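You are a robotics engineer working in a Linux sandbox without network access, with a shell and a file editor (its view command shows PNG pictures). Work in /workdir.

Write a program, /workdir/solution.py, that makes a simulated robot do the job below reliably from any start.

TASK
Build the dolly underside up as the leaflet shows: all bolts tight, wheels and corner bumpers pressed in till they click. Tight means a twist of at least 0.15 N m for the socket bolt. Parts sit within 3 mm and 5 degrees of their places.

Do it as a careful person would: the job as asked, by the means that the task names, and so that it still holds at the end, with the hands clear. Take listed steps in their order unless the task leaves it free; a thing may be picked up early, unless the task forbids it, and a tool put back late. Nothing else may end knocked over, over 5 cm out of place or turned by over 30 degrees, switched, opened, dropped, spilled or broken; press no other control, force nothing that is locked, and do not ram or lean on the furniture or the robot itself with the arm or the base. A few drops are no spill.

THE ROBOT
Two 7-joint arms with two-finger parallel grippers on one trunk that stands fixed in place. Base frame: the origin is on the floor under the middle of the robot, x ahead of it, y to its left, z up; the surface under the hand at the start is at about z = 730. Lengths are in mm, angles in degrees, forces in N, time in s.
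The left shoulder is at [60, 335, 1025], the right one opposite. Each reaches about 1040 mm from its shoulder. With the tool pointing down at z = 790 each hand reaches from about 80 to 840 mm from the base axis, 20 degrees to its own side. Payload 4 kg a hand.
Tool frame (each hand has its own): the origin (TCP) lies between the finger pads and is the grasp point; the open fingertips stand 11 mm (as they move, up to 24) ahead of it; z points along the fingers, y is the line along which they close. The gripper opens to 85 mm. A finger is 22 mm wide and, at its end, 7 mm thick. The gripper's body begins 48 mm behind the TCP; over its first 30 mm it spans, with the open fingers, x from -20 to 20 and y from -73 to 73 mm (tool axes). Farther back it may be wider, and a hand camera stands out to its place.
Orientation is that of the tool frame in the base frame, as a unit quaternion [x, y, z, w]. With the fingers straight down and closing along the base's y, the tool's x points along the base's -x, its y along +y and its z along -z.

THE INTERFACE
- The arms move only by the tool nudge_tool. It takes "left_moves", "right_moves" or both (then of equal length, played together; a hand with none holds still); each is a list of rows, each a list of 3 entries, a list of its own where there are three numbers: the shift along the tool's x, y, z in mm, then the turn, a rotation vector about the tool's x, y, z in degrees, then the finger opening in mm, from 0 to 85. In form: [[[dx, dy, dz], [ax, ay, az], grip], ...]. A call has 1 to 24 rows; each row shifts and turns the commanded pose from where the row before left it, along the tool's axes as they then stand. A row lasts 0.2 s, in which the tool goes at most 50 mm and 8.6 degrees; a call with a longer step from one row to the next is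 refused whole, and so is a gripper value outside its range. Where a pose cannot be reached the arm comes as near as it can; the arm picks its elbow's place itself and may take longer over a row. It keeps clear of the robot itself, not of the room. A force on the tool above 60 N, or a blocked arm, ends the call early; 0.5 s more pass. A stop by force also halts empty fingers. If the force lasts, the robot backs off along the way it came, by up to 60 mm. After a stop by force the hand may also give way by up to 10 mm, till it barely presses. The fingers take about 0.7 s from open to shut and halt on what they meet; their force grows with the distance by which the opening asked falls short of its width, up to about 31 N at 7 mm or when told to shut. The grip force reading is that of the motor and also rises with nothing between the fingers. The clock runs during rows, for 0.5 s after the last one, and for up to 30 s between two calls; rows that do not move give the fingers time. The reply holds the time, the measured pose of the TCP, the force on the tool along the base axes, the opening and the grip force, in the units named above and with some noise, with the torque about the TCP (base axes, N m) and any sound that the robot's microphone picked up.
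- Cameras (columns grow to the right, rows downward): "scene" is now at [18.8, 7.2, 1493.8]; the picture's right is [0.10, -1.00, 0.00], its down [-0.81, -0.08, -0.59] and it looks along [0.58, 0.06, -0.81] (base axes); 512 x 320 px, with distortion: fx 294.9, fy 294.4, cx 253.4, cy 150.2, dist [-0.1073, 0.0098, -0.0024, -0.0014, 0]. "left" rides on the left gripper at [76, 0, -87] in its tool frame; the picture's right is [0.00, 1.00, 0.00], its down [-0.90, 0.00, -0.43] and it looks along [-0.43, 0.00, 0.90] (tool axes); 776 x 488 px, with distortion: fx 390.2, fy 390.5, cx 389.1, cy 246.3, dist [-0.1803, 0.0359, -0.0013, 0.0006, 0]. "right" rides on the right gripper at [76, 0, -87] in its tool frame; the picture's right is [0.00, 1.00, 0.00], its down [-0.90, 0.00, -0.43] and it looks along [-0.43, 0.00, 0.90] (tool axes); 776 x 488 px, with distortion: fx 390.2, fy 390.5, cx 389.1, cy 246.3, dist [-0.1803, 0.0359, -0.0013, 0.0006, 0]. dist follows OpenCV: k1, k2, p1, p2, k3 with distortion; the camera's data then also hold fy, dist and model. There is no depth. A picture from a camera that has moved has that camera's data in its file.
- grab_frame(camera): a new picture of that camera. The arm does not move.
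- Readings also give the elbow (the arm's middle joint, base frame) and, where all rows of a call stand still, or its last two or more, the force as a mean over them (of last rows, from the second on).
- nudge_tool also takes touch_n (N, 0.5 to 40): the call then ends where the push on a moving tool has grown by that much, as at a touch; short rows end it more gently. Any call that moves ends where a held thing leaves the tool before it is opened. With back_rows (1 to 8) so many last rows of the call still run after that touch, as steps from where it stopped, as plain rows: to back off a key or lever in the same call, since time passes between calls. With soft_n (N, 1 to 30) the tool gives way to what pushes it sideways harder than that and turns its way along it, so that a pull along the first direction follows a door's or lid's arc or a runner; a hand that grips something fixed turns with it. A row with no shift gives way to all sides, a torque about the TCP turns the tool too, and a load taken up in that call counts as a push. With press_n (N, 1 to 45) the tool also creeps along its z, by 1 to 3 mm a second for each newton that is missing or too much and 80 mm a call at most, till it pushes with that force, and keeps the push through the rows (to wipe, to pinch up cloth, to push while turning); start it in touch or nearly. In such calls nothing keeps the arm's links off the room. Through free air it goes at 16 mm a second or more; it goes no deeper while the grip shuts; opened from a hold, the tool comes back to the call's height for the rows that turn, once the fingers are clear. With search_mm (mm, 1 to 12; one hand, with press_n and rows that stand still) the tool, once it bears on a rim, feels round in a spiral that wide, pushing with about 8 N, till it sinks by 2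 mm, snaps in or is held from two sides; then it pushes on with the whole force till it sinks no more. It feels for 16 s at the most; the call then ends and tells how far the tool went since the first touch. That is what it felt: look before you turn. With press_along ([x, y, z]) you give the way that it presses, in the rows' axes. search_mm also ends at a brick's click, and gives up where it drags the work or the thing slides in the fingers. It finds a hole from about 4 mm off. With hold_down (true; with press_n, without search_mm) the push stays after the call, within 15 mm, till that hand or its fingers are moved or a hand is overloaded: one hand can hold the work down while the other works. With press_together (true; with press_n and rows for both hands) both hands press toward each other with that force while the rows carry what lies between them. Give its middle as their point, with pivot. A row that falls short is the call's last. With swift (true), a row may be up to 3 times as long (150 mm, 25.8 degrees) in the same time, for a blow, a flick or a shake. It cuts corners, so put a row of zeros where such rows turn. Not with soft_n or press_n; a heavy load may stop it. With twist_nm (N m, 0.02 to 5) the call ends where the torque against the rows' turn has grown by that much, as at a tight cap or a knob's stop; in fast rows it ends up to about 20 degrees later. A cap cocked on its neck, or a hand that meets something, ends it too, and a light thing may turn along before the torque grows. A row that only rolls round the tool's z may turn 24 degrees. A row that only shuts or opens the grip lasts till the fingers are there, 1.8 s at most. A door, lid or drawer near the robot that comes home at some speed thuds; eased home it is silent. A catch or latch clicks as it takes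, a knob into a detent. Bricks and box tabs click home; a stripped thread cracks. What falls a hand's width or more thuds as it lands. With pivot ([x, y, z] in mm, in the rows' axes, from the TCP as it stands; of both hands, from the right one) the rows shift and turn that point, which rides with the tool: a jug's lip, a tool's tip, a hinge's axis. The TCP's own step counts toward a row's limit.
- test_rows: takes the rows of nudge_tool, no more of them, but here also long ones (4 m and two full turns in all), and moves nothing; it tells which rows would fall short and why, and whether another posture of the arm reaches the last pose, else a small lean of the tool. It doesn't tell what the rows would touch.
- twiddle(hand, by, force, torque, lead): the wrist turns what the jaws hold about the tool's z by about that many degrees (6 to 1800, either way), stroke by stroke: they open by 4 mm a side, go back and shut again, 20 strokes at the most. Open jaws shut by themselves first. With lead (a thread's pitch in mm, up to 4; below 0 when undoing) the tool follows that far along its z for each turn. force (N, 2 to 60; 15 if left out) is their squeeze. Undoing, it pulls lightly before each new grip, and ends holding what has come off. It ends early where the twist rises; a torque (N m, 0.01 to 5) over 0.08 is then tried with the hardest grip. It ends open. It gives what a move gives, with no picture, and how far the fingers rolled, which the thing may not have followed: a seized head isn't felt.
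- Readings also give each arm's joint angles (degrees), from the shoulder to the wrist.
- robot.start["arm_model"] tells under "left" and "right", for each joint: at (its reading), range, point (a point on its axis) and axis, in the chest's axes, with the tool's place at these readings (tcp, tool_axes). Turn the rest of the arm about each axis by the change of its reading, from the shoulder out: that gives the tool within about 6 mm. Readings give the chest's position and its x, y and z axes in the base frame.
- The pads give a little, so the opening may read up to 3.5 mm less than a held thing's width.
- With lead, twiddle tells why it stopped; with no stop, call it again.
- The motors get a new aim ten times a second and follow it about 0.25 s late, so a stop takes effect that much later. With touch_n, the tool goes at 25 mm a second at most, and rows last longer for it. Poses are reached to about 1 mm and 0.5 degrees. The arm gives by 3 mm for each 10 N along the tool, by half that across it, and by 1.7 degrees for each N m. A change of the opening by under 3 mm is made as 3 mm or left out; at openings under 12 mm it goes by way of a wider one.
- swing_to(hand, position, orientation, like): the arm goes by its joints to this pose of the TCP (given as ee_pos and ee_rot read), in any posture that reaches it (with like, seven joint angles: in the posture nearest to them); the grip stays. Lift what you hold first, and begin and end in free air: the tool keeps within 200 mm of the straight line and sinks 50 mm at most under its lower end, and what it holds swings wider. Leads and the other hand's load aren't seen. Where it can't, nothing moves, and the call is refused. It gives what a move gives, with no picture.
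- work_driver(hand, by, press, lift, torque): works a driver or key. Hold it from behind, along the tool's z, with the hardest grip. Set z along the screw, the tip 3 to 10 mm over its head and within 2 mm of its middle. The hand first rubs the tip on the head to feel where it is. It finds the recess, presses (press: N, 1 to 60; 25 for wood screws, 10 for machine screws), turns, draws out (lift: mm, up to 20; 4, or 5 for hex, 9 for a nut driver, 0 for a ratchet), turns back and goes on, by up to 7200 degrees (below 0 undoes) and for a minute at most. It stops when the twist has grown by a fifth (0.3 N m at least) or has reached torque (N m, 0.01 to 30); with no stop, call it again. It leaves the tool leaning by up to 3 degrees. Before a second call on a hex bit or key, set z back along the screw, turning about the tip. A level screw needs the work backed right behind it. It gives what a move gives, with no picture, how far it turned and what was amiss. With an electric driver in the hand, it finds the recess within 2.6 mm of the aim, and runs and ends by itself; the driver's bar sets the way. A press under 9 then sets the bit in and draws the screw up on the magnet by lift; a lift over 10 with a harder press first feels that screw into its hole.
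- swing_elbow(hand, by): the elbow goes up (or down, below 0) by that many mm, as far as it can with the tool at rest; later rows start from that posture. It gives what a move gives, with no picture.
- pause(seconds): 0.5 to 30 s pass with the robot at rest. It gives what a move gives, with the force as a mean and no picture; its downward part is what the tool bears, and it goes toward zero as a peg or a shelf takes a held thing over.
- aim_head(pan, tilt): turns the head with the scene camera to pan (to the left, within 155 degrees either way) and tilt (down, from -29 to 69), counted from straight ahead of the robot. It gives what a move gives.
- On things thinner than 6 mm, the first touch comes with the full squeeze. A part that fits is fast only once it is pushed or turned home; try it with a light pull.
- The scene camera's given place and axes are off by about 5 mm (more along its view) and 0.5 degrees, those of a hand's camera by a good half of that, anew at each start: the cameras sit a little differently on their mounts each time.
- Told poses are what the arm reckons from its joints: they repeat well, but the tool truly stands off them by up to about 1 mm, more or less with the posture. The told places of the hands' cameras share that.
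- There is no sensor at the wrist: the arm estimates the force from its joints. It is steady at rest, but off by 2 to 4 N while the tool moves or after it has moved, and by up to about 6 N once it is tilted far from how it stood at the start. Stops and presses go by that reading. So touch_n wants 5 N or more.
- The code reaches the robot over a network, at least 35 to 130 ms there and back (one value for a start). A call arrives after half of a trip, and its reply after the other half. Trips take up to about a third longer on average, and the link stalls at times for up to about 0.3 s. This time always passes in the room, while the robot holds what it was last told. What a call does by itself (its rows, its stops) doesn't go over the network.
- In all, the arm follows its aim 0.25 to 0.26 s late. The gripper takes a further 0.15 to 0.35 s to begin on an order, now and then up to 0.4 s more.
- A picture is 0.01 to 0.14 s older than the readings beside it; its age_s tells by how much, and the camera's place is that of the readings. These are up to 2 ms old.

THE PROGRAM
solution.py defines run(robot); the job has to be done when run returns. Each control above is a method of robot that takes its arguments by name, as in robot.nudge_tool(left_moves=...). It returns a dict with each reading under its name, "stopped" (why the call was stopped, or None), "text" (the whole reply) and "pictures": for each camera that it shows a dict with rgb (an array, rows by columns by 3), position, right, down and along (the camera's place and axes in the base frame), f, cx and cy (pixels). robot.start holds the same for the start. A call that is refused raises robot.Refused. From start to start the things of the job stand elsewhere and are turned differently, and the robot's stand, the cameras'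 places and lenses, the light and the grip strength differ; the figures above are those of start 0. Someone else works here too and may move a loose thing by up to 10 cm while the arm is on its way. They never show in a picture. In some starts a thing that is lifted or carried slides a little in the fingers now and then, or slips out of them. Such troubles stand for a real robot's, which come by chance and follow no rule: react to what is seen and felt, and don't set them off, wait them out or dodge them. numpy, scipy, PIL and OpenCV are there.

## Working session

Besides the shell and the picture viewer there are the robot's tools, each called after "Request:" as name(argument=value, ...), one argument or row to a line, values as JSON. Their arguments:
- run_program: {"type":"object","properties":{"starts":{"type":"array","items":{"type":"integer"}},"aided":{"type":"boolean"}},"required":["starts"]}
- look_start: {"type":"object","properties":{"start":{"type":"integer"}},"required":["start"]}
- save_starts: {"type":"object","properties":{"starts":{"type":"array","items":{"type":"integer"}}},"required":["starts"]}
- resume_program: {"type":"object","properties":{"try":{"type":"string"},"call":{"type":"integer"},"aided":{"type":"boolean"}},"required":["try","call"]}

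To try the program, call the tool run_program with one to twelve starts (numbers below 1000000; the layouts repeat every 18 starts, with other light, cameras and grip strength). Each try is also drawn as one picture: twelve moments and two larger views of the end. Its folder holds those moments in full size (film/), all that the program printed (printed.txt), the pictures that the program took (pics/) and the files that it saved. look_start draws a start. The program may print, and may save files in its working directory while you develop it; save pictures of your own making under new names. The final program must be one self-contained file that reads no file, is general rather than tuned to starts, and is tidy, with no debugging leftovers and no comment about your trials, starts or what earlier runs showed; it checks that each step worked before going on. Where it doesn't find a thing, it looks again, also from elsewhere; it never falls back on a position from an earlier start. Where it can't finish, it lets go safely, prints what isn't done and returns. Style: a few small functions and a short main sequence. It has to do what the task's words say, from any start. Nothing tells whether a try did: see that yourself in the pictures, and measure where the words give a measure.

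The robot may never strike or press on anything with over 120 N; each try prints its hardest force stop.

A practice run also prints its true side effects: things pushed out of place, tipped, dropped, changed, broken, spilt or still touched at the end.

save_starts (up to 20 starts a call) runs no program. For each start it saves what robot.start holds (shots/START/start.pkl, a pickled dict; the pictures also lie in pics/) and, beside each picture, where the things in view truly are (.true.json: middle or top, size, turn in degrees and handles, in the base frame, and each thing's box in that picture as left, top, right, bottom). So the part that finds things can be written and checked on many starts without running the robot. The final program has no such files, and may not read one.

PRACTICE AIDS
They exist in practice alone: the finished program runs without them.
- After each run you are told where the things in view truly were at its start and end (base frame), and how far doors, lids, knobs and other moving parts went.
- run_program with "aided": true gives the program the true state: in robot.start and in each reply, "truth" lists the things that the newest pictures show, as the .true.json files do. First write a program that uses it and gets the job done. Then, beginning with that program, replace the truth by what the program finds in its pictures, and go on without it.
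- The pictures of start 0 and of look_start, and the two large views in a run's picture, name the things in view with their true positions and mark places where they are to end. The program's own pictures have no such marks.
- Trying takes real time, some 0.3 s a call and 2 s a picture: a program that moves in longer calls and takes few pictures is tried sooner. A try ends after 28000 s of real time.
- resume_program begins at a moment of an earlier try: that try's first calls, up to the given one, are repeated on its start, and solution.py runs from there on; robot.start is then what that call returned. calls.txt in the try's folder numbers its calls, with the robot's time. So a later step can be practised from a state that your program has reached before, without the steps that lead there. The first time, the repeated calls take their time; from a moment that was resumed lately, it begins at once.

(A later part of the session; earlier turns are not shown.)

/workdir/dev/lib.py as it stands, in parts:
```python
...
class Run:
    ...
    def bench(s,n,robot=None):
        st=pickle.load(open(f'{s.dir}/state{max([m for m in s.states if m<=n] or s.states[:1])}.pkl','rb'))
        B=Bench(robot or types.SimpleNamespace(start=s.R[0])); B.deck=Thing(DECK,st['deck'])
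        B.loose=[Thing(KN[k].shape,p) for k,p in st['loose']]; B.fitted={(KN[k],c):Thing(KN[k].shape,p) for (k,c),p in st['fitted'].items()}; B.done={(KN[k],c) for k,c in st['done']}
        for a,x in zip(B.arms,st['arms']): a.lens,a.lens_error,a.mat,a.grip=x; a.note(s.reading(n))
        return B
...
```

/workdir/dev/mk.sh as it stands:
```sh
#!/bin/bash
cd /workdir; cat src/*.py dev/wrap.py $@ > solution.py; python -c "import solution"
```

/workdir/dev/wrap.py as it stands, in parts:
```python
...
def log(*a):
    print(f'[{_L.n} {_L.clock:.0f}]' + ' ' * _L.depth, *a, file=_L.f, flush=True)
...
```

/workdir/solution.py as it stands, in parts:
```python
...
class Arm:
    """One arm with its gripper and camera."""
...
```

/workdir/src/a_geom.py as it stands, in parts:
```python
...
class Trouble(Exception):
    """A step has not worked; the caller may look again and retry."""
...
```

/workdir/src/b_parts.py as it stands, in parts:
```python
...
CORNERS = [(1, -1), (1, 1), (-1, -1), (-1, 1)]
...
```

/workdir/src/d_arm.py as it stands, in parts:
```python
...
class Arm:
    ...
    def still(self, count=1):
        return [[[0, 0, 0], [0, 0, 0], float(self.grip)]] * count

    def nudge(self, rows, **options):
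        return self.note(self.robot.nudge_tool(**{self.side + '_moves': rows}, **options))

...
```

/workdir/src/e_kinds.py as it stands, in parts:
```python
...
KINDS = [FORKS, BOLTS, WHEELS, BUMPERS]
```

```bash
cd /workdir && cat src/h_plan.py src/i_steps.py
```

```text
# ---------------------------------------------------------------- choosing arm and hold

Plan = namedtuple('Plan', 'cost arm part hold grasp target')
AWKWARD = 14


def opening_for(width):
    return width + min(4 + width / 4, 14)


def lifted(tools, height):
    """Tool poses raised the way by which open fingers slide off a part."""
    across, out = tools[..., :3, 1], tools.copy()
    out[..., :3, 3] += height * unit(Z - across * across[..., 2:])
    return out


def spun(kind, pose):
    """All poses in which the part looks as at this one, among them those with a level y axis."""
    if len(kind.spins) > 1 and abs(pose[2, 2]) < 0.98:
        pose = frame(pose[:3, 3], pose[:3, 2], np.cross(Z, pose[:3, 2]))
    return pose @ kind.spins


def awkwardness(arm, tools, width, things):
    """How ill the hand fits at each pose, open and shut to that width; infinite where it can't go."""
    costs = np.full(len(tools), np.inf)
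    chosen = np.flatnonzero((tools[:, 2, 2] < -0.3) & (abs(tools[:, 2, 1]) < 0.55))
    if len(chosen):
        leeway = arm.posture([tools[chosen], lifted(tools[chosen], 20)])[1].min(0)
        chosen, leeway = chosen[leeway > 4], leeway[leeway > 4]
        shut = hand_balls(width)
        balls = np.vstack([hand_balls(opening_for(width)), shut[shut[:, 3] < 4]])
        gaps = np.array([room(tools[chosen], balls, group) for group in (things[:1], things[1:] + [arm.other_arm])])
        tightness = (4 / gaps.clip(0.3) + 10 * (0.5 - gaps).clip(0)).sum(0)
        lean = 2 * (1 + tools[chosen, 2, 2]) + 6 * abs(tools[chosen, 2, 1])
        flaws = tightness + lean + 25 / leeway + (-arm.sign * tools[chosen, 1, 3] - 300).clip(0) / 30
        costs[chosen] = np.where(gaps.min(0) > -1, flaws, np.inf)
    return costs


def easiest(arm, holds, poses, things, turning=0.1):
    """For each hold, the least awkward of the part's poses and its cost; turning the tool costs too."""
    tools = poses @ inverse(np.array([hold.pose for hold in holds]))[:, None]
    costs = turning * length((tools - arm.pose)[..., :3, :3].reshape(len(holds), -1, 9))
    widths = np.array([hold.width for hold in holds])
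    for width in set(widths):
        costs[widths == width] += awkwardness(arm, tools[widths == width].reshape(-1, 4, 4), width, things).reshape(-1, len(poses))
    return poses[costs.argmin(1)], costs.min(1)


def handiest(bench, arm, poses):
    """Of the poses, the one that what the arm holds is brought to most easily, or None."""
    best, costs = easiest(arm, [Hold(arm.load.pose, arm.opening, 0)], poses, bench.obstacles(), 1)
    return best[0] if np.isfinite(costs[0]) else None


def plan_carry(bench, arms, kind, part, targets, turning=0.1):
    """The best way for one of the arms to bring a part to one of the target poses, or None."""
    things, plans = bench.obstacles(part), []
    for arm in arms:
        starts, costs = easiest(arm, kind.holds, spun(kind, part.pose), things, turning)
        usable = np.flatnonzero(np.isfinite(costs))
        holds = [kind.holds[i] for i in usable]
        for i, hold, end, cost in zip(usable, holds, *easiest(arm, holds, targets, things, 0)) if holds else []:
            grasp = starts[i] @ inverse(hold.pose)
            failures = sum(length(step_between(grasp, other)) < 30 for other in bench.bad_grasps)
            cost += costs[i] + hold.flaw + 2 * failures + kind.fuss * max(angle(grasp[:3, 2], -Z) - 15, 0)
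            plans.append(Plan(cost, arm, part, hold, grasp, end))
    return cheapest(plan for plan in plans if np.isfinite(plan.cost))


def cheapest(plans):
    return min(filter(None, plans), key=lambda plan: plan.cost, default=None)


def resting_places(bench, part, rest):
    """Poses in which the part, turned by rest, could lie on the mat, from the roomiest and handiest spots on."""
    spots = carry(bench.deck.pose, BARE_MAT[(abs(BARE_MAT[:, :2] + (40, 0)) < (150, 400)).all(1)])
    ball = np.array([[0, 0, 0, part.shape.radius + 22]])
    merits = room([shift(spot) for spot in spots], ball, bench.obstacles(part)[1:])
    merits -= length(spots[:, :2] - (520, 0)) / 15 + 30 * (length(spots - part.middle) < 40)
    places = []
    for _ in range(4):
        spot = spots[merits.argmax()]
        merits[length(spots - spot) < 120] = -np.inf
        places += [laid(part.shape, heading @ rest, spot) for heading in ROUND[::3]]
    return places


def plan_relay(bench, kind, part, seats):
    """A way to lay the part down where it is easily taken to its seat from, at the cost of the harder leg; or None."""
    places, plans = resting_places(bench, part, kind.rests[0][0]), []
    first = plan_carry(bench, bench.arms, kind, part, np.concatenate([spun(kind, place) for place in places]))
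    for place in places if first else []:
        onward = plan_carry(bench, bench.arms, kind, Thing(kind.shape, place), seats)
        plan = onward and plan_carry(bench, bench.arms, kind, part, spun(kind, place))
        if plan:
            plans.append(plan._replace(cost=max(plan.cost, onward.cost) + 3))
            if plans[-1].cost < max(first.cost + 4, AWKWARD):
                break
    return cheapest(plans)


def plan_tumble(bench, kind, part):
    """A way to get the part into the open when it can't well be laid down the usual way up; or None."""
    plans = []
    for rank, lean in enumerate(kind.tumbles):
        places = resting_places(bench, part, turn(lean))
        plan = plan_carry(bench, bench.arms, kind, part, np.concatenate([spun(kind, place) for place in places]))
        plans.append(plan and plan._replace(cost=plan.cost + 8 + 2 * rank))
    return cheapest(plans)


def plan_any(bench, kind, part, seats):
    """The best way to get a part to its seat, by way of the mat if going straight there is awkward; or None."""
    plan = plan_carry(bench, bench.arms, kind, part, seats)
    if not plan or plan.cost > AWKWARD:
        plan = cheapest([plan, plan_relay(bench, kind, part, seats)])
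    if not plan or plan.cost > 1.5 * AWKWARD:
        plan = cheapest([plan, plan_tumble(bench, kind, part)])
    return plan


def overhead(bench, point, opening, things, fuss):
    """The arm and tool pose that best bring the fingertips onto a point; fuss is the cost of each degree of lean."""
    leans, options = np.repeat((0, 2, 3, 4, 5, 6, 8, 12, 16, 22, 30), len(ROUND)), []
    for arm in bench.arms:
        outward = [turn(lean * unit(np.cross(point - arm.shoulder, Z))) @ roll for lean, roll in zip(leans, itertools.cycle(ROUND))]
        tools = shift(point) @ outward @ DOWN @ shift(-fingertip(opening) * Z)
        tools[:, 2, 3] += 11 * np.sin(np.radians(leans))
        costs = awkwardness(arm, tools, opening, things) + fuss * leans + length((tools - arm.pose)[:, :3, :3].reshape(-1, 9)) / 5
        options.append((costs.min() + 0.5 * arm.at(arm.parking), arm, tools[costs.argmin()]))
    cost, arm, tool = min(options, key=lambda option: option[0])
    if not np.isfinite(cost):
        raise Trouble('no hand can get over that place')
    return arm, tool


# ---------------------------------------------------------------- handling the parts

TWISTS = (0.25, 0.25, 0.25, 0.2, 0.2, 0.2, 0.17, 0.17)
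SNAP, ATTEMPTS = 38, 8
SLIPS = [shift(x, 0, z) @ turn(swing * Y) for swing in (0, -12, 12, -26, 26)
         for x, z in ((0, 0), (3, 0), (-3, 0), (0, 3), (0, -3), (0, 7))]


def view_point(bench, spot):
    """An arm, and a tool pose that points at a spot from above."""
    arm, tool = overhead(bench, spot + 100 * Z, 40, bench.obstacles(), 0)
    return arm, raised(tool, -95)


def look_over(bench, arm, tool, width, backs=((45, 70), (0, 45))):
    """Pictures of what lies ahead of a tool pose, one from each (side, back) offset.

    Where the hand can't stand there, it goes higher up, or is set upright and turned.
    """
    views, arm.grip = [], opening_for(width)
    for side, back in backs:
        poses, detours = [], []
        for aim in [tool, *frame(tool[:3, 3], -Z, tool[:3, 1]) @ ROUND[::3]]:
            for y, up in itertools.product((side, -side), (0, 20, 50, 90)):
                poses.append(arm.in_reach(raised(aim @ shift(-10, y, -min(back / -aim[2, 2], back + 50)), up)))
                detours.append(up / 25 + length(step_between(tool, aim)) / 6)
        costs = awkwardness(arm, np.array(poses), width, bench.obstacles()) + detours
        if np.isfinite(costs.min()):
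            bench.travel(arm, poses[costs.argmin()])
            views.append(bench.look(arm))
    return views


def examine(bench, kind, part, arm, tool, width):
    """Looks at a loose part from close by, and corrects where it is known to lie."""
    views, deck = look_over(bench, arm, tool, width), bench.deck.pose
    others, spot = bench.screens(part.middle, part), carry(inverse(deck), part.middle)
    found = [identify(kind, carry(deck, (*spot[:2], ground_level(spot))), deck, views, others)]
    if views:
        found.append(recognise(kind, part.pose, deck, views, others))
    sureness, seen = surest(found)
    if sureness < kind.sure:
        raise Trouble(f'the {kind.name} is not where it was')
    part.pose = seen.pose


def choose(bench, kind, seats):
    """A plan for the handiest part of a kind; parts that have fallen onto the deck go first."""
    parts = [part for part in bench.loose if part.shape is kind.shape]
    parts = [part for part in parts if ground_level(carry(inverse(bench.deck.pose), part.middle)) == 0] or parts
    plan = cheapest(plan_carry(bench, bench.arms, kind, part, seats) for part in parts)
    if not plan or plan.cost > AWKWARD:
        plan = cheapest(plan_any(bench, kind, part, seats) for part in parts)
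    for part in parts:
        if not plan:
            examine(bench, kind, part, *view_point(bench, part.middle), 40)
            plan = plan_any(bench, kind, part, seats)
    if not plan:
        raise Trouble(f'no {kind.name} can be got at')
    return plan


def pick(bench, plan):
    arm = plan.arm
    arm.grip = opening_for(plan.hold.width)
    bench.travel(arm, lifted(plan.grasp, 40), plan.part)
    if arm.feel(lifted(plan.grasp, 10)) > 4 or arm.feel(plan.grasp) > 3:
        raise Trouble('the fingers met something on the way down')
    miss = (inverse(arm.pose) @ plan.grasp)[:3, 3] * (1, 0, 1)
    arm.set_grip(plan.hold.width - 4 if plan.part.shape is BUMPER else 0)
    if not arm.holds_something():
        raise Trouble('the fingers closed on nothing')
    bench.loose.remove(plan.part)
    arm.load = Thing(plan.part.shape, shift(miss) @ plan.hold.pose)
    if arm.feel(raised(arm.pose, 20), 20) > 6 or not arm.holds_something():
        raise Trouble('the part did not come up')


def let_go(arm):
    arm.set_grip(min(opening_for(arm.opening + 1), 85))
    arm.load = None
    arm.follow(lifted(arm.pose, 40))


def lay_down(bench, arm, target):
    release = target @ inverse(arm.load.pose)
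    bench.travel(arm, raised(release, 30))
    arm.feel(release, 8)
    bench.loose.append(Thing(arm.load.shape, arm.pose @ arm.load.pose))
    let_go(arm)


def fetch(bench, kind, corner):
    """Gets a part of that kind into a hand, held so that it can be put into its seat."""
    seats = spun(kind, bench.seat(kind, corner))
    for _ in range(6):
        draft = choose(bench, kind, seats)
        bench.last_grasp = draft.grasp
        examine(bench, kind, draft.part, draft.arm, draft.grasp, draft.hold.width)
        plan = plan_carry(bench, [draft.arm], kind, draft.part, spun(kind, draft.target), 4)
        if plan and plan.cost < draft.cost + 8:
            pick(bench, plan)
            if length(plan.target[:3, 3] - seats[0, :3, 3]) < 1:
                return plan
            lay_down(bench, plan.arm, plan.target)
            examine(bench, kind, bench.loose[-1], *view_point(bench, plan.target[:3, 3]), 40)
    raise Trouble(f'no {kind.name} could be picked up')


def see_load(arm, kind, view):
    """Corrects where the part is known to sit in the hand: it may have slid or swung between the pads."""
    squash = np.diag([0.98, (arm.opening + 35) / 72, 0.98, 1]) if kind is BUMPERS else np.eye(4)
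    pads, expected = arm.pose @ shift((fingertip(arm.opening) - 4) * Z), arm.pose @ arm.load.pose @ squash
    fits = [locate(kind.shape, pads @ slip @ inverse(pads) @ expected, [view], (2.5, 0.5, 2.5, 1.5, 8, 1.5), axes=arm.pose)
            for slip in SLIPS]
    held, match = max(fits, key=lambda entry: entry[1] - length(step_between(expected, entry[0]) / (80, 80, 80, 250, 250, 250)))
    if match < kind.match:
        raise Trouble(f'the {kind.name} is not seen in the hand')
    arm.load.pose = inverse(arm.pose) @ held @ inverse(squash)


def take_aim(bench, plan, kind, corner):
    """From a look just above the seat, the tool pose that puts the part into it."""
    arm, deck, target = plan.arm, bench.deck.pose, plan.target
    for _ in range(4):
        bench.travel(arm, raised(target @ inverse(arm.load.pose), kind.entry + 12))
        view = bench.look(arm)
        if abs(arm.opening - plan.hold.width) > 3.5 or not arm.holds_something():
            raise Trouble(f'the {kind.name} is not held as it should be')
        if kind is BOLTS and locate(FORK, bench.seat(FORKS, corner), [view], (2, 2, 2, 3, 3, 3))[1] < 0.25:
            raise Trouble('the fork has left its pocket')
        see_load(arm, kind, view)
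        others = [Thing(thing.shape, thing.pose, 0) for thing in bench.screens(target[:3, 3])]
        others.append(Thing(kind.shape, arm.pose @ arm.load.pose))
        seen, _ = locate(DECK, deck, [view], (1.5, 1.5, 0.5, 0.2, 0.2, 0.3), others)
        release = seen @ inverse(deck) @ target @ inverse(arm.load.pose)
        if arm.at(raised(release, kind.entry + 12)):
            return release
        target = handiest(bench, arm, spun(kind, target))
        if target is None:
            break
    raise Trouble(f'the {kind.name} has shifted too far in the hand')


def put_in(bench, plan, kind, corner):
    """Lowers the part into its seat, feeling round for it if need be."""
    arm = plan.arm
    for _ in range(2):
        release = take_aim(bench, plan, kind, corner)
        arm.follow(raised(release, kind.entry + 8))
        arm.feel(raised(release, kind.entry + 2))
        for options in ({}, {'search_mm': 3}, {'search_mm': 5}):
            arm.press(kind.push, **options)
            if kind is FORKS:
                arm.press(kind.push, *[shift(point) @ arm.pose for point in ring(2.5, 0, corners=12)], arm.pose)
            miss = step_between(release, arm.pose)
            if length(miss[:2]) > 7.5 or not arm.holds_something():
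                break
            if miss[2] < kind.play:
                bench.fitted[kind, corner] = Thing(kind.shape, bench.seat(kind, corner))
                return let_go(arm)
        arm.follow(raised(arm.pose, 15))
    raise Trouble(f'the {kind.name} does not go in')


def press_on(bench, part, force):
    """Presses on a part with shut fingers, and tells how far above its place it then stands."""
    top = np.r_[part.middle[:2], carry(part.pose, part.shape.corners)[:, 2].max()]
    arm, tool = overhead(bench, top, 0, bench.obstacles(part), 0.3)
    arm.grip = 0
    bench.travel(arm, raised(tool, 25))
    arm.feel(raised(tool, 5))
    arm.press(force)
    proud = arm.pose[2, 3] - tool[2, 3]
    arm.follow(raised(tool, 25))
    return proud


def tighten(bench, corner):
    """Turns a bolt that stands in its hole till its head is down and takes the full twist."""
    bolt = bench.fitted[BOLTS, corner]
    plate = bench.seat(BOLTS, corner)[:3, 3] - THREAD * Z
    arm, tool = overhead(bench, plate + 3 * Z, 13, bench.obstacles(bolt), 3)
    for twist in TWISTS:
        seen = bench.seated(BOLTS, corner, look_over(bench, arm, tool, 13, [(40, 45), (0, 25)]))
        if seen is None:
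            raise Trouble('the bolt is not in its hole')
        head, foot = carry(seen, [HEAD / 2 * Z, -THREAD * Z])
        grip = shift(*(head - plate)[:2], np.clip(seen[2, 3] - plate[2], 0, 4) - 1.4) @ tool
        bench.travel(arm, raised(grip, 20), bolt)
        if arm.feel(raised(grip, 8)) > 4 or arm.feel(grip) > 3:
            raise Trouble('the fingers do not get round the bolt')
        if angle(seen[:3, 2], Z) > 10:
            arm.set_grip(0)
            arm.feel(shift(*(foot - head)[:2], 0) @ grip)
        reply = arm.note(bench.robot.twiddle(hand=arm.side, by=1800, force=20, torque=twist, lead=PITCH))
        arm.grip = opening_for(13)
        arm.follow(raised(arm.pose, 25))
        if 'torque' in (reply['stopped'] or ''):
            bolt.pose = raised(bench.seat(BOLTS, corner), -THREAD)
            if press_on(bench, bolt, 8) < 2:
                return
    raise Trouble('the bolt does not get tight')


def click_home(bench, kind, corner, clicks):
    """Presses a part till it is heard to click, or stands at its place under the hardest push."""
    for force in (SNAP, 45):
        if bench.clicks() > clicks:
            return
        proud = press_on(bench, bench.fitted[kind, corner], force)
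    if bench.clicks() == clicks and abs(proud) > 2.5:
        raise Trouble(f'the {kind.name} does not click home')


def install(bench, kind, corner):
    """Brings one part to its seat, makes it fast, and checks it."""
    clicks = bench.clicks()
    if (kind, corner) not in bench.fitted:
        plan = fetch(bench, kind, corner)
        clicks = bench.clicks()
        put_in(bench, plan, kind, corner)
        if kind is not BOLTS and bench.clicks() == clicks:
            views = look_over(bench, plan.arm, raised(plan.arm.pose, -40), plan.hold.width, [(0, 45), (45, 70)])
            if bench.seated(kind, corner, views) is None:
                raise Trouble(f'the {kind.name} is not in its seat')
    if kind is BOLTS:
        tighten(bench, corner)
    elif kind is not FORKS:
        click_home(bench, kind, corner, clicks)
    bench.done.add((kind, corner))
    bench.bad_grasps = []


def set_aside(bench, arm):
    """Lays what the hand holds on the mat: the usual way up, or else as it hangs."""
    kind = next(kind for kind in KINDS if kind.shape is arm.load.shape)
    part = Thing(kind.shape, arm.pose @ arm.load.pose)
    as_it_hangs = resting_places(bench, part, shift(-part.pose[:3, 3]) @ part.pose)
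    for places in (resting_places(bench, part, kind.rests[0][0]), as_it_hangs):
        place = handiest(bench, arm, np.concatenate([spun(kind, place) for place in places]))
        if place is not None:
            return lay_down(bench, arm, place)
    lay_down(bench, arm, as_it_hangs[0])


def free_hands(bench):
    """Lays down whatever a hand still holds, and takes both hands away."""
    for arm in bench.arms:
        if arm.load and arm.holds_something():
            set_aside(bench, arm)
        elif not arm.at(arm.parking):
            let_go(arm)
    for arm in bench.arms:
        bench.park(arm)


def recover(bench, step, jitter):
    """After a failed step: empties the hands, and finds out anew what lies where."""
    bench.bad_grasps.append(bench.last_grasp)
    free_hands(bench)
    views = bench.survey(jitter)
    unbolted = [(FORKS, corner) for corner in CORNERS if (FORKS, corner) in bench.done and (BOLTS, corner) not in bench.fitted]
    for kind, corner in [step] + unbolted:
        seat = bench.seat(kind, corner)
        if bench.seated(kind, corner, look_over(bench, *view_point(bench, seat[:3, 3]), 40)) is None:
            bench.fitted.pop((kind, corner), None)
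            bench.done.discard((kind, corner))
        else:
            bench.fitted[kind, corner] = Thing(kind.shape, seat)
    bench.take_stock(views)


def build(bench):
    """Works through the leaflet's steps; after a failure it takes stock and tries again."""
    failures, shaken = [], False
    while bench.to_do() and failures.count(bench.to_do()[0]) < ATTEMPTS:
        step = bench.to_do()[0]
        try:
            if shaken:
                recover(bench, step, 25 * (len(failures) % 3 - 1))
            install(bench, *bench.to_do()[0])
            shaken = False
        except (Trouble, bench.robot.Refused) as trouble:
            print(f'{name_of(step)}: {trouble}')
            failures.append(step)
            shaken = True


def name_of(step):
    return f'{step[0].name} at corner {step[1]}'


def run(robot):
    bench = Bench(robot)
    try:
        bench.set_up()
        build(bench)
        free_hands(bench)
    except (Trouble, robot.Refused) as trouble:
        print('Stopped:', trouble)
    print('Not done: ' + ', '.join(map(name_of, bench.to_do())) if bench.to_do() else 'The dolly is built.')
```

```bash
cd /workdir && ls; ls -d tr*/* 2>/dev/null | tail -20; cat dev/tr.sh dev/lg.sh dev/n1.py dev/resume.py
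```

```text
bak
dev
pics
runs
shots
solution.py
src
start0
view
#!/bin/bash
# tr.sh RUNPREFIX [lines]: what led up to each trouble
for d in /workdir/runs/$1*; do r=$(basename $d); echo "== $r"; W=${W:-170} /workdir/dev/lg.sh $r | grep -vE "stock|> recover" | grep -B${2:-5} -E "TROUBLE|Traceback" | head -${3:-60}; done
#!/bin/bash
# lg.sh RUN lo hi : filtered log between call numbers
awk -v lo=${2:-0} -v hi=${3:-99999} '{n=substr($1,2)+0; if ($1 !~ /^\[/ || (n>=lo && n<=hi)) print}' /workdir/runs/$1/log.txt | grep -vE "identify|> (pick|put_in|take_aim|examine|press_on|click_home|tighten)|< click_home|< take_aim" | sed -E 's/nudge_tool //; s/the (left|right) tool went since the first touch/went/; s/stopped in row [0-9]+ \((left|right) hand\)/stop/; s/  +/ /g; s/\[ /[/g' | cut -c1-${W:-200}
_todo=Bench.to_do; _first=[]
def _one(B):
    if not _first: _first.extend(_todo(B)[:1])
    return [s for s in _todo(B) if s in _first]
Bench.to_do=_one
# resume.py RUN CALL [extra.py]: builds a solution.py that takes up the state of a recorded try
import sys,pickle,glob,base64,os,numpy as np
sys.path.insert(0,'/workdir/dev'); from rec import load
run,n=sys.argv[1],int(sys.argv[2]); R=load(run); d=f'/workdir/runs/{run}'
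m=max(k for k in (int(f.split('state')[-1][:-4]) for f in glob.glob(d+'/state*.pkl')) if k<=n)
st=pickle.load(open(f'{d}/state{m}.pkl','rb')); st['start']={k:v for k,v in R[0].items() if k!='truth'}
for p in st['start']['pictures'].values(): p['rgb']=np.zeros((8,8,3),np.uint8)
open('/workdir/dev/_res.py','w').write(f'''
import base64
_ST=pickle.loads(base64.b64decode({base64.b64encode(pickle.dumps(st))!r}))
_spy=Spy.__init__
def _init(s,robot): _spy(s,robot); s.now=robot.start; s.start=_ST['start']
Spy.__init__=_init
def _restore(B):
    KN={{k.name:k for k in KINDS}}; B.deck=Thing(DECK,_ST['deck'])
    B.loose=[Thing(KN[k].shape,p) for k,p in _ST['loose']]; B.fitted={{(KN[k],c):Thing(KN[k].shape,p) for (k,c),p in _ST['fitted'].items()}}; B.done={{(KN[k],c) for k,c in _ST['done']}}
    now=B.robot.pause(seconds=0.5)
    for a,x in zip(B.arms,_ST['arms']): a.lens,a.lens_error,a.mat,_=x; a.note(now); a.grip=min(a.opening,85)
Bench.set_up=_restore
_install=install
def install(bench,kind,corner):
    if (kind,corner) not in bench.done: _install(bench,kind,corner)
''')
os.system('/workdir/dev/mk.sh dev/_res.py '+' '.join(sys.argv[3:])); print('state',m)
```

```bash
cd /workdir && ls runs | tail -15; for d in runs/022*; do tail -n 3 $d/printed.txt | cut -c1-200; done; grep -h -B3 -A1 "left the\|leaves\|slipped" runs/022*/log.txt | cut -c1-260 | head -40
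```

```text
020_start23
020_start905
021_start32
022_start36
022_start37
022_start38
022_start40
022_start41
022_start43
022_start45
022_start47
022_start49
022_start50
022_start52
022_start53
bumper at corner (-1, -1): the bumper is not in its seat
The dolly is built.
clock 2182 calls 1029 cpu 177 real 3977
The dolly is built.
clock 1728 calls 722 cpu 106 real 3326
bumper at corner (-1, -1): the bumper is not in its seat
The dolly is built.
clock 1916 calls 843 cpu 128 real 3411
bumper at corner (-1, 1): no bumper can be got at
Not done: bumper at corner (-1, 1)
clock 2440 calls 1367 cpu 177 real 4044
bolt at corner (1, 1): the part did not come up
The dolly is built.
clock 1871 calls 791 cpu 128 real 3585
wheel at corner (-1, 1): the wheel is not where it was
The dolly is built.
clock 1905 calls 857 cpu 163 real 3493
The dolly is built.
clock 1852 calls 734 cpu 136 real 3439
bumper at corner (-1, -1): the bumper is not in its seat
The dolly is built.
clock 1963 calls 817 cpu 128 real 3662
The dolly is built.
clock 2024 calls 748 cpu 107 real 3665
The dolly is built.
clock 1649 calls 701 cpu 101 real 3188
wheel at corner (1, 1): the wheel is not where it was
The dolly is built.
clock 1914 calls 786 cpu 117 real 3842
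The dolly is built.
clock 1765 calls 729 cpu 141 real 3448
[252 546]   < identify (1.20,[ 464.4 -357.4  748.5]/77)
[252 546]  < examine [ 464.4 -357.4  748.5]/77
[252 546]  > pick Plan(right 7.9 at [ 464.4 -357.4  748.5] tilt 12>65 w13 hold [-6.6  0.  22.8] to [592.8  59.  767. ])
[258 555]   nudge_tool right {'touch_n': 20} [467.8, -372.1, 790.0] F [1.6, -0.4, -0.5] w 0.0 stopped in row 5 (right hand): the held thing left the tool; the commanded pose is now the measured one
[258 555]   TROUBLE the part did not come up
```

```bash
cd /workdir && cat > dev/stress.py <<'EOF'

# ======== stress: lets parts fall on the way
_S = types.SimpleNamespace(rng=None, plan=None, armed=False)
_follow, _put_in = Arm.follow, put_in
def _dropping(self, *poses, stride=45):
    if not (_S.armed and self.load): return _follow(self, *poses, stride=stride)
    _S.armed = False
    rows = self.rows(poses, stride)
    k = min(int(len(rows) * _S.rng.uniform(0, 1.15)), len(rows))
    wide = float(min(self.opening + 14, 85))
    rows = rows[:k] + [[a, b, wide] for a, b, _ in rows[k:k + 3] + self.still(2)]
    for first in range(0, len(rows), 24): self.nudge(rows[first:first + 24])
    self.nudge(self.still())
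    log('DROPPED at row', k, self.pose[:3, 3])
    raise Trouble('test drop')
Arm.follow = _dropping
def put_in(bench, plan, kind, corner):
    if _S.rng is None:
        _S.rng = np.random.default_rng(int(abs(bench.deck.pose[0, 3]) * 1000))
        _S.plan = [(k, CORNERS[i]) for k in KINDS for i in _S.rng.permutation(4)[:2]]
    if (kind, corner) in _S.plan:
        _S.plan.remove((kind, corner)); _S.armed = True
    return _put_in(bench, plan, kind, corner)
EOF
dev/mk.sh dev/stress.py
```

```text
(no output)
```

Request:
run_program(
  starts=[0,4,7,11,13,16,20,23],
)

```text
start 0: the program ran to its end; ended at 2978 s after 1578 calls; force stops 0; side effects: none; picture: runs/023_start0/film.png
truly, at the start (base frame, mm): castor fork middle [415.0, 92.0, 764.0], turned 24.0 degrees; castor fork middle [373.0, 207.0, 764.0], turned -92.0 degrees; castor fork middle [680.0, 336.0, 764.0], turned -165.0 degrees; castor fork middle [773.0, 322.0, 752.0], turned 87.0 degrees; socket bolt middle [510.0, -406.0, 741.0], turned -141.0 degrees; castor wheel middle [692.0, 465.0, 759.0], turned 12.0 degrees; corner bumper middle [385.0, -217.0, 750.0], turned 158.0 degrees; socket bolt middle [503.0, -329.0, 747.0], turned 99.0 degrees; castor wheel middle [518.0, 484.0, 759.0], turned 113.0 degrees; corner bumper middle [382.0, -31.0, 750.0], turned -9.0 degrees; socket bolt middle [399.0, -311.0, 747.0], turned 3.0 degrees; castor wheel middle [449.0, 289.0, 759.0], turned 3.0 degrees; corner bumper middle [608.0, -296.0, 750.0], turned 159.0 degrees; socket bolt middle [443.0, -220.0, 747.0], turned 39.0 degrees; castor wheel middle [374.0, 294.0, 759.0], turned -54.0 degrees; corner bumper middle [394.0, -130.0, 750.0], turned 83.0 degrees
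truly, at the end (base frame, mm): castor fork middle [529.0, -36.0, 777.0], turned 90.0 degrees; castor fork middle [645.0, -36.0, 777.0], turned 90.0 degrees; castor fork middle [645.0, 136.0, 777.0], turned -90.0 degrees; castor fork middle [529.0, 136.0, 777.0], turned -90.0 degrees; socket bolt middle [529.0, 109.0, 756.0], turned -49.0 degrees; castor wheel middle [645.0, -55.0, 789.0], turned -89.0 degrees; corner bumper middle [489.0, 193.0, 768.0], turned -104.0 degrees; castor wheel middle [529.0, -55.0, 789.0], turned 90.0 degrees; corner bumper middle [489.0, -93.0, 768.0], turned 89.0 degrees; castor wheel middle [529.0, 155.0, 789.0], turned 91.0 degrees; corner bumper middle [685.0, -93.0, 768.0], turned 120.0 degrees; castor wheel middle [645.0, 155.0, 789.0], turned -90.0 degrees; corner bumper middle [685.0, 193.0, 768.0], turned 140.0 degrees
fork at corner (1, -1): test drop
fork at corner (-1, 1): test drop
bolt at corner (1, -1): test drop
bolt at corner (1, 1): it found no way there; nothing moved
bolt at corner (-1, -1): test drop
bolt at corner (-1, -1): stopped in row 5 (left hand): the held thing left the tool; the commanded pose is now the measured one
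wheel at corner (1, -1): test drop
wheel at corner (1, 1): test drop
bumper at corner (1, 1): test drop
bumper at corner (-1, -1): test drop
The dolly is built.
clock 2978 calls 1578 cpu 370 real 5590

start 4: the program ran to its end; ended at 2920 s after 1648 calls; force stops 0; side effects: none; picture: runs/023_start4/film.png
truly, at the start (base frame, mm): castor fork middle [343.0, 407.0, 764.0], turned 88.0 degrees; castor fork middle [466.0, 370.0, 764.0], turned -61.0 degrees; castor fork middle [548.0, 416.0, 764.0], turned -96.0 degrees; castor fork middle [662.0, 467.0, 764.0], turned 9.0 degrees; socket bolt middle [352.0, -163.0, 747.0], turned -12.0 degrees; castor wheel middle [329.0, 295.0, 759.0], turned 82.0 degrees; corner bumper middle [501.0, -235.0, 750.0], turned -43.0 degrees; socket bolt middle [583.0, -215.0, 747.0], turned 107.0 degrees; castor wheel middle [522.0, 610.0, 749.0], turned 88.0 degrees; corner bumper middle [512.0, -137.0, 750.0], turned -173.0 degrees; socket bolt middle [399.0, 8.0, 747.0], turned 86.0 degrees; castor wheel middle [324.0, 539.0, 759.0], turned -25.0 degrees; corner bumper middle [366.0, -230.0, 750.0], turned 103.0 degrees; socket bolt middle [404.0, 202.0, 747.0], turned 107.0 degrees; castor wheel middle [648.0, 546.0, 759.0], turned -136.0 degrees; corner bumper middle [438.0, -305.0, 748.0], turned -160.0 degrees
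truly, at the end (base frame, mm): castor fork middle [479.0, 236.0, 777.0], turned -90.0 degrees; castor fork middle [479.0, 64.0, 777.0], turned 90.0 degrees; castor fork middle [595.0, 64.0, 777.0], turned 90.0 degrees; castor fork middle [595.0, 237.0, 777.0], turned -90.0 degrees; socket bolt middle [594.0, 91.0, 756.0], turned 79.0 degrees; castor wheel middle [595.0, 256.0, 789.0], turned 90.0 degrees; corner bumper middle [634.0, 293.0, 768.0], turned -85.0 degrees; socket bolt middle [594.0, 209.0, 756.0], turned -179.0 degrees; castor wheel middle [595.0, 45.0, 789.0], turned 90.0 degrees; corner bumper middle [634.0, 7.0, 768.0], turned 37.0 degrees; castor wheel middle [479.0, 45.0, 789.0], turned -90.0 degrees; corner bumper middle [438.0, 293.0, 768.0], turned 79.0 degrees; castor wheel middle [479.0, 255.0, 789.0], turned 90.0 degrees; corner bumper middle [438.0, 7.0, 768.0], turned -69.0 degrees
fork at corner (1, 1): test drop
fork at corner (-1, -1): test drop
bolt at corner (1, 1): test drop
bolt at corner (-1, 1): the part did not come up
bolt at corner (-1, 1): test drop
wheel at corner (1, -1): stopped in row 12 (left hand): the held thing left the tool; the commanded pose is now the measured one
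wheel at corner (1, 1): test drop
wheel at corner (-1, 1): test drop
bumper at corner (1, -1): test drop
bumper at corner (1, -1): stopped in row 8 (left hand): the held thing left the tool; the commanded pose is now the measured one
bumper at corner (1, -1): stopped in row 14 (right hand): the held thing left the tool; the commanded pose is now the measured one
bumper at corner (1, 1): test drop
The dolly is built.
clock 2920 calls 1648 cpu 402 real 5392

start 7: the program ran to its end; ended at 2726 s after 1461 calls; force stops 0; side effects: dolly wheel3 on the floor; picture: runs/023_start7/film.png
truly, at the start (base frame, mm): castor fork middle [351.0, 100.0, 764.0], turned -45.0 degrees; castor fork middle [465.0, 296.0, 764.0], turned 7.0 degrees; castor fork middle [548.0, 366.0, 764.0], turned -96.0 degrees; castor fork middle [636.0, 319.0, 764.0], turned -69.0 degrees; socket bolt middle [387.0, -329.0, 747.0], turned 172.0 degrees; castor wheel middle [410.0, 516.0, 759.0], turned -104.0 degrees; corner bumper middle [357.0, -29.0, 750.0], turned 21.0 degrees; socket bolt middle [424.0, -75.0, 747.0], turned 80.0 degrees; castor wheel middle [460.0, 445.0, 759.0], turned 2.0 degrees; corner bumper middle [438.0, -295.0, 750.0], turned 136.0 degrees; socket bolt middle [503.0, -328.0, 747.0], turned 40.0 degrees; castor wheel middle [690.0, 494.0, 749.0], turned 143.0 degrees; corner bumper middle [333.0, -237.0, 750.0], turned 146.0 degrees; socket bolt middle [582.0, -311.0, 747.0], turned 96.0 degrees; castor wheel middle [344.0, 316.0, 759.0], turned 82.0 degrees; corner bumper middle [324.0, -102.0, 750.0], turned -178.0 degrees
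truly, at the end (base frame, mm): castor fork middle [477.0, 14.0, 777.0], turned 90.0 degrees; castor fork middle [478.0, 185.0, 777.0], turned -90.0 degrees; castor fork middle [594.0, 13.0, 777.0], turned 90.0 degrees; castor fork middle [593.0, 185.0, 777.0], turned -90.0 degrees; socket bolt middle [594.0, 41.0, 756.0], turned 158.0 degrees; castor wheel middle [477.0, -5.0, 789.0], turned -88.0 degrees; corner bumper middle [357.0, -29.0, 750.0], turned 21.0 degrees; socket bolt middle [478.0, 159.0, 756.0], turned -20.0 degrees; castor wheel middle [593.0, 204.0, 789.0], turned -90.0 degrees; corner bumper middle [438.0, -295.0, 750.0], turned 136.0 degrees; socket bolt middle [594.0, 159.0, 756.0], turned -155.0 degrees; castor wheel middle [594.0, -6.0, 789.0], turned -90.0 degrees; corner bumper middle [333.0, -237.0, 750.0], turned 146.0 degrees; socket bolt middle [478.0, 41.0, 756.0], turned 146.0 degrees; corner bumper middle [324.0, -102.0, 750.0], turned -178.0 degrees
fork at corner (1, -1): test drop
fork at corner (1, 1): test drop
fork at corner (1, 1): the fork is not where it was
bolt at corner (1, -1): test drop
bolt at corner (-1, 1): test drop
wheel at corner (1, 1): test drop
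wheel at corner (-1, -1): test drop
wheel at corner (-1, 1): no wheel can be got at
wheel at corner (-1, 1): no wheel can be got at
wheel at corner (-1, 1): no wheel can be got at
wheel at corner (-1, 1): no wheel can be got at
wheel at corner (-1, 1): no wheel can be got at
wheel at corner (-1, 1): no wheel can be got at
wheel at corner (-1, 1): no wheel can be got at
wheel at corner (-1, 1): no wheel can be got at
Not done: wheel at corner (-1, 1), bumper at corner (1, -1), bumper at corner (1, 1), bumper at corner (-1, -1), bumper at corner (-1, 1)
clock 2726 calls 1461 cpu 442 real 5180

start 11: the program ran to its end; ended at 1289 s after 955 calls; force stops 0; side effects: none; picture: runs/023_start11/film.png
truly, at the start (base frame, mm): castor fork middle [340.0, 366.0, 764.0], turned -90.0 degrees; castor fork middle [419.0, 384.0, 764.0], turned -77.0 degrees; castor fork middle [498.0, 366.0, 764.0], turned -96.0 degrees; castor fork middle [582.0, 400.0, 764.0], turned 138.0 degrees; socket bolt middle [347.0, 21.0, 747.0], turned 28.0 degrees; castor wheel middle [279.0, 257.0, 759.0], turned -21.0 degrees; corner bumper middle [342.0, -301.0, 750.0], turned -128.0 degrees; socket bolt middle [282.0, 86.0, 747.0], turned -108.0 degrees; castor wheel middle [335.0, 189.0, 759.0], turned 77.0 degrees; corner bumper middle [490.0, -266.0, 750.0], turned 156.0 degrees; socket bolt middle [311.0, -126.0, 747.0], turned 15.0 degrees; castor wheel middle [284.0, 474.0, 759.0], turned 120.0 degrees; corner bumper middle [296.0, -70.0, 750.0], turned -173.0 degrees; socket bolt middle [283.0, -284.0, 747.0], turned 62.0 degrees; castor wheel middle [454.0, 548.0, 759.0], turned -90.0 degrees; corner bumper middle [302.0, -180.0, 750.0], turned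 179.0 degrees
truly, at the end (base frame, mm): castor fork middle [427.0, 14.0, 777.0], turned 90.0 degrees; castor fork middle [544.0, 186.0, 777.0], turned -90.0 degrees; castor fork middle [544.0, 14.0, 777.0], turned 90.0 degrees; castor fork middle [585.0, 296.0, 761.0], turned -14.0 degrees; socket bolt middle [347.0, 21.0, 747.0], turned 28.0 degrees; castor wheel middle [279.0, 257.0, 759.0], turned -21.0 degrees; corner bumper middle [342.0, -301.0, 750.0], turned -128.0 degrees; socket bolt middle [282.0, 86.0, 747.0], turned -108.0 degrees; castor wheel middle [335.0, 186.0, 759.0], turned 77.0 degrees; corner bumper middle [490.0, -266.0, 750.0], turned 156.0 degrees; socket bolt middle [311.0, -126.0, 747.0], turned 15.0 degrees; castor wheel middle [284.0, 474.0, 759.0], turned 120.0 degrees; corner bumper middle [296.0, -70.0, 750.0], turned -173.0 degrees; socket bolt middle [283.0, -284.0, 747.0], turned 62.0 degrees; castor wheel middle [454.0, 548.0, 759.0], turned -90.0 degrees; corner bumper middle [302.0, -180.0, 750.0], turned 179.0 degrees
fork at corner (1, -1): the fingers closed on nothing
fork at corner (1, 1): test drop
fork at corner (-1, -1): test drop
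fork at corner (-1, -1): the fork is not where it was
fork at corner (-1, 1): the fork is not where it was
fork at corner (-1, 1): no fork can be got at
fork at corner (-1, 1): no fork can be got at
fork at corner (-1, 1): no fork can be got at
fork at corner (-1, 1): no fork can be got at
fork at corner (-1, 1): no fork can be got at
fork at corner (-1, 1): no fork can be got at
fork at corner (-1, 1): no fork can be got at
Not done: fork at corner (-1, 1), bolt at corner (1, -1), bolt at corner (1, 1), bolt at corner (-1, -1), bolt at corner (-1, 1), wheel at corner (1, -1), wheel at corner (1, 1), wheel at corner (-1, -1), wheel at corner (-1, 1), bumper at corner (1, -1), bumper at corner (1, 1), bumper at corner (-1, -1), bumper at corner (-1, 1)
clock 1289 calls 955 cpu 549 real 2506

start 13: the program ran to its end; ended at 1136 s after 567 calls; force stops 0; side effects: dolly wheel0 on the floor; picture: runs/023_start13/film.png
truly, at the start (base frame, mm): castor fork middle [512.0, 425.0, 764.0], turned -25.0 degrees; castor fork middle [395.0, 258.0, 764.0], turned -110.0 degrees; castor fork middle [598.0, 366.0, 764.0], turned -96.0 degrees; castor fork middle [732.0, 357.0, 764.0], turned -13.0 degrees; socket bolt middle [469.0, -335.0, 747.0], turned 40.0 degrees; castor wheel middle [396.0, 562.0, 754.0], turned 7.0 degrees; corner bumper middle [510.0, -179.0, 750.0], turned -5.0 degrees; socket bolt middle [641.0, -299.0, 747.0], turned 62.0 degrees; castor wheel middle [727.0, 449.0, 759.0], turned -155.0 degrees; corner bumper middle [414.0, -91.0, 750.0], turned 51.0 degrees; socket bolt middle [429.0, 75.0, 747.0], turned 69.0 degrees; castor wheel middle [391.0, 475.0, 759.0], turned -99.0 degrees; corner bumper middle [408.0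, -219.0, 750.0], turned -84.0 degrees; socket bolt middle [642.0, -246.0, 747.0], turned 28.0 degrees; castor wheel middle [477.0, 560.0, 749.0], turned 172.0 degrees; corner bumper middle [414.0, -331.0, 750.0], turned -117.0 degrees
truly, at the end (base frame, mm): castor fork middle [715.0, -56.0, 752.0], turned 71.0 degrees; castor fork middle [544.0, 363.0, 759.0], turned 85.0 degrees; castor fork middle [499.0, -226.0, 776.0], turned 72.0 degrees; castor fork middle [501.0, 390.0, 752.0], turned 90.0 degrees; socket bolt middle [242.0, -502.0, 747.0], turned 129.0 degrees; corner bumper middle [348.0, -378.0, 750.0], turned -25.0 degrees; socket bolt middle [427.0, -534.0, 747.0], turned 44.0 degrees; castor wheel middle [734.0, 174.0, 759.0], turned -159.0 degrees; corner bumper middle [286.0, -263.0, 750.0], turned 32.0 degrees; socket bolt middle [353.0, -111.0, 747.0], turned 50.0 degrees; castor wheel middle [448.0, 280.0, 759.0], turned -118.0 degrees; corner bumper middle [238.0, -382.0, 750.0], turned -103.0 degrees; socket bolt middle [438.0, -477.0, 747.0], turned 133.0 degrees; castor wheel middle [420.0, 586.0, 747.0], turned 104.0 degrees; corner bumper middle [206.0, -489.0, 750.0], turned -137.0 degrees; hex key middle [524.0, -393.0, 805.0], turned -110.0 degrees
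fork at corner (1, -1): test drop
fork at corner (1, -1): stopped in row 8 (left hand): the held thing left the tool; the commanded pose is now the measured one
fork at corner (1, -1): the fork is not in its seat
fork at corner (1, -1): no fork can be got at
fork at corner (1, -1): the fork does not go in
fork at corner (1, -1): the fork does not go in
fork at corner (1, -1): the fork does not go in
fork at corner (1, -1): no fork can be got at
Not done: fork at corner (1, -1), fork at corner (1, 1), fork at corner (-1, -1), fork at corner (-1, 1), bolt at corner (1, -1), bolt at corner (1, 1), bolt at corner (-1, -1), bolt at corner (-1, 1), wheel at corner (1, -1), wheel at corner (1, 1), wheel at corner (-1, -1), wheel at corner (-1, 1), bumper at corner (1, -1), bumper at corner (1, 1), bumper at corner (-1, -1), bumper at corner (-1, 1)
clock 1136 calls 567 cpu 336 real 2948

start 16: the program ran to its end; ended at 1663 s after 747 calls; force stops 0; side effects: none; picture: runs/023_start16/film.png
truly, at the start (base frame, mm): castor fork middle [328.0, 342.0, 764.0], turned 38.0 degrees; castor fork middle [275.0, 171.0, 764.0], turned -87.0 degrees; castor fork middle [683.0, 426.0, 752.0], turned -19.0 degrees; castor fork middle [553.0, 401.0, 764.0], turned 97.0 degrees; socket bolt middle [318.0, -259.0, 747.0], turned 68.0 degrees; castor wheel middle [279.0, 517.0, 759.0], turned 81.0 degrees; corner bumper middle [353.0, -165.0, 750.0], turned -172.0 degrees; castor wheel middle [456.0, 560.0, 749.0], turned -168.0 degrees; corner bumper middle [313.0, -316.0, 750.0], turned -156.0 degrees; castor wheel middle [565.0, 486.0, 759.0], turned -142.0 degrees; corner bumper middle [540.0, -291.0, 750.0], turned -32.0 degrees; socket bolt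 middle [417.0, -315.0, 747.0], turned -4.0 degrees; castor wheel middle [320.0, 439.0, 759.0], turned -138.0 degrees; corner bumper middle [378.0, -234.0, 750.0], turned -75.0 degrees; hex key middle [580.0, -135.0, 805.0], turned -90.0 degrees; dolly deck middle [485.0, 100.0, 758.0], turned -90.0 degrees
truly, at the end (base frame, mm): castor fork middle [301.0, -40.0, 764.0], turned 90.0 degrees; castor fork middle [275.0, 221.0, 764.0], turned -86.0 degrees; castor fork middle [451.0, -120.0, 764.0], turned 90.0 degrees; castor fork middle [514.0, 439.0, 754.0], turned -89.0 degrees; socket bolt middle [324.0, -208.0, 747.0], turned 69.0 degrees; castor wheel middle [273.0, 568.0, 759.0], turned 82.0 degrees; corner bumper middle [358.0, -113.0, 750.0], turned -171.0 degrees; socket bolt middle [289.0, 106.0, 747.0], turned -27.0 degrees; castor wheel middle [450.0, 619.0, 748.0], turned -168.0 degrees; corner bumper middle [321.0, -265.0, 750.0], turned -155.0 degrees; socket bolt middle [278.0, 50.0, 747.0], turned 6.0 degrees; castor wheel middle [560.0, 541.0, 759.0], turned -141.0 degrees; corner bumper middle [547.0, -236.0, 750.0], turned -31.0 degrees; socket bolt middle [424.0, -264.0, 747.0], turned -3.0 degrees; castor wheel middle [315.0, 491.0, 759.0], turned -137.0 degrees; corner bumper middle [384.0, -182.0, 750.0], turned -74.0 degrees
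fork at corner (1, -1): test drop
fork at corner (1, -1): the fork does not go in
fork at corner (1, -1): the fork does not go in
fork at corner (1, -1): the fork does not go in
fork at corner (1, -1): the fork does not go in
fork at corner (1, -1): the fork does not go in
fork at corner (1, -1): the fork does not go in
fork at corner (1, -1): the fork does not go in
Not done: fork at corner (1, -1), fork at corner (1, 1), fork at corner (-1, -1), fork at corner (-1, 1), bolt at corner (1, -1), bolt at corner (1, 1), bolt at corner (-1, -1), bolt at corner (-1, 1), wheel at corner (1, -1), wheel at corner (1, 1), wheel at corner (-1, -1), wheel at corner (-1, 1), bumper at corner (1, -1), bumper at corner (1, 1), bumper at corner (-1, -1), bumper at corner (-1, 1)
clock 1663 calls 747 cpu 314 real 4197

start 20: the program ran to its end; ended at 3113 s after 1632 calls; force stops 1, the hardest at 60 N; side effects: none; picture: runs/023_start20/film.png
truly, at the start (base frame, mm): castor fork middle [523.0, 422.0, 764.0], turned -118.0 degrees; castor fork middle [825.0, 530.0, 764.0], turned 111.0 degrees; castor fork middle [698.0, 366.0, 764.0], turned -96.0 degrees; castor fork middle [790.0, 335.0, 764.0], turned 31.0 degrees; socket bolt middle [545.0, 26.0, 747.0], turned 3.0 degrees; castor wheel middle [482.0, 198.0, 759.0], turned -37.0 degrees; corner bumper middle [508.0, -237.0, 750.0], turned -21.0 degrees; socket bolt middle [634.0, -140.0, 747.0], turned 100.0 degrees; castor wheel middle [722.0, 560.0, 749.0], turned 98.0 degrees; corner bumper middle [485.0, -70.0, 750.0], turned 148.0 degrees; socket bolt middle [532.0, -144.0, 747.0], turned 164.0 degrees; castor wheel middle [588.0, 328.0, 759.0], turned 72.0 degrees; corner bumper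 middle [607.0, -196.0, 750.0], turned -144.0 degrees; socket bolt middle [541.0, 157.0, 747.0], turned 75.0 degrees; castor wheel middle [548.0, 519.0, 759.0], turned -14.0 degrees; corner bumper middle [494.0, -295.0, 750.0], turned 10.0 degrees
truly, at the end (base frame, mm): castor fork middle [745.0, 185.0, 777.0], turned -90.0 degrees; castor fork middle [629.0, 186.0, 777.0], turned -90.0 degrees; castor fork middle [745.0, 14.0, 777.0], turned 90.0 degrees; castor fork middle [629.0, 14.0, 777.0], turned 90.0 degrees; castor wheel middle [745.0, -5.0, 789.0], turned 90.0 degrees; corner bumper middle [785.0, 243.0, 768.0], turned -13.0 degrees; socket bolt middle [629.0, 159.0, 756.0], turned -159.0 degrees; castor wheel middle [745.0, 204.0, 789.0], turned -92.0 degrees; corner bumper middle [784.0, -43.0, 768.0], turned 105.0 degrees; castor wheel middle [629.0, -5.0, 789.0], turned -90.0 degrees; corner bumper middle [588.0, -43.0, 768.0], turned 136.0 degrees; castor wheel middle [629.0, 205.0, 789.0], turned 90.0 degrees; corner bumper middle [589.0, 243.0, 768.0], turned 5.0 degrees
fork at corner (1, -1): test drop
fork at corner (1, -1): stopped in row 6 (left hand): the held thing left the tool; the commanded pose is now the measured one
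fork at corner (1, -1): stopped in row 3 (left hand): the force on the tool passed its limit at 60 N (the readings are from after the stop); the commanded pose is now the measured one
fork at corner (-1, -1): the fork is not where it was
fork at corner (-1, 1): test drop
bolt at corner (1, -1): test drop
bolt at corner (-1, 1): test drop
wheel at corner (1, -1): test drop
wheel at corner (-1, 1): test drop
bumper at corner (1, 1): test drop
bumper at corner (-1, -1): test drop
The dolly is built.
clock 3113 calls 1632 cpu 459 real 5783

start 23: the program ran to its end; ended at 1109 s after 831 calls; force stops 0; side effects: none; picture: runs/023_start23/film.png
truly, at the start (base frame, mm): castor fork middle [441.0, 219.0, 764.0], turned 72.0 degrees; castor fork middle [368.0, 52.0, 764.0], turned 6.0 degrees; castor fork middle [736.0, 266.0, 752.0], turned -18.0 degrees; castor fork middle [631.0, 266.0, 764.0], turned -86.0 degrees; socket bolt middle [550.0, -427.0, 747.0], turned 65.0 degrees; castor wheel middle [524.0, 267.0, 759.0], turned -114.0 degrees; corner bumper middle [388.0, -259.0, 750.0], turned -13.0 degrees; socket bolt middle [464.0, -356.0, 747.0], turned 50.0 degrees; castor wheel middle [357.0, 200.0, 759.0], turned -78.0 degrees; corner bumper middle [347.0, -103.0, 750.0], turned -175.0 degrees; socket bolt middle [619.0, -361.0, 747.0], turned -5.0 degrees; castor wheel middle [465.0, 386.0, 759.0], turned 116.0 degrees; corner bumper middle [591.0, -432.0, 750.0], turned -4.0 degrees; socket bolt middle [355.0, -388.0, 747.0], turned -8.0 degrees; castor wheel middle [659.0, 444.0, 759.0], turned 40.0 degrees; corner bumper middle [504.0, -419.0, 750.0], turned -107.0 degrees
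truly, at the end (base frame, mm): castor fork middle [594.0, -86.0, 777.0], turned 90.0 degrees; castor fork middle [478.0, -87.0, 777.0], turned 90.0 degrees; castor fork middle [427.0, 251.0, 777.0], turned -145.0 degrees; castor fork middle [594.0, 85.0, 777.0], turned -90.0 degrees; socket bolt middle [550.0, -427.0, 747.0], turned 65.0 degrees; castor wheel middle [524.0, 267.0, 759.0], turned -114.0 degrees; corner bumper middle [388.0, -259.0, 750.0], turned -13.0 degrees; socket bolt middle [464.0, -356.0, 747.0], turned 50.0 degrees; castor wheel middle [357.0, 200.0, 759.0], turned -78.0 degrees; corner bumper middle [347.0, -103.0, 750.0], turned -175.0 degrees; socket bolt middle [619.0, -361.0, 747.0], turned -5.0 degrees; castor wheel middle [465.0, 386.0, 759.0], turned 116.0 degrees; corner bumper middle [591.0, -432.0, 750.0], turned -4.0 degrees; socket bolt middle [355.0, -388.0, 747.0], turned -8.0 degrees; castor wheel middle [659.0, 444.0, 759.0], turned 40.0 degrees; corner bumper middle [504.0, -419.0, 750.0], turned -107.0 degrees
fork at corner (1, -1): the fork is not where it was
fork at corner (-1, -1): test drop
fork at corner (-1, 1): test drop
fork at corner (-1, 1): no fork can be got at
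fork at corner (-1, 1): no fork can be got at
fork at corner (-1, 1): the fork is not where it was
fork at corner (-1, 1): no fork can be got at
fork at corner (-1, 1): no fork can be got at
fork at corner (-1, 1): no fork can be got at
fork at corner (-1, 1): no fork can be got at
Not done: fork at corner (-1, 1), bolt at corner (1, -1), bolt at corner (1, 1), bolt at corner (-1, -1), bolt at corner (-1, 1), wheel at corner (1, -1), wheel at corner (1, 1), wheel at corner (-1, -1), wheel at corner (-1, 1), bumper at corner (1, -1), bumper at corner (1, 1), bumper at corner (-1, -1), bumper at corner (-1, 1)
clock 1109 calls 831 cpu 461 real 2188
```

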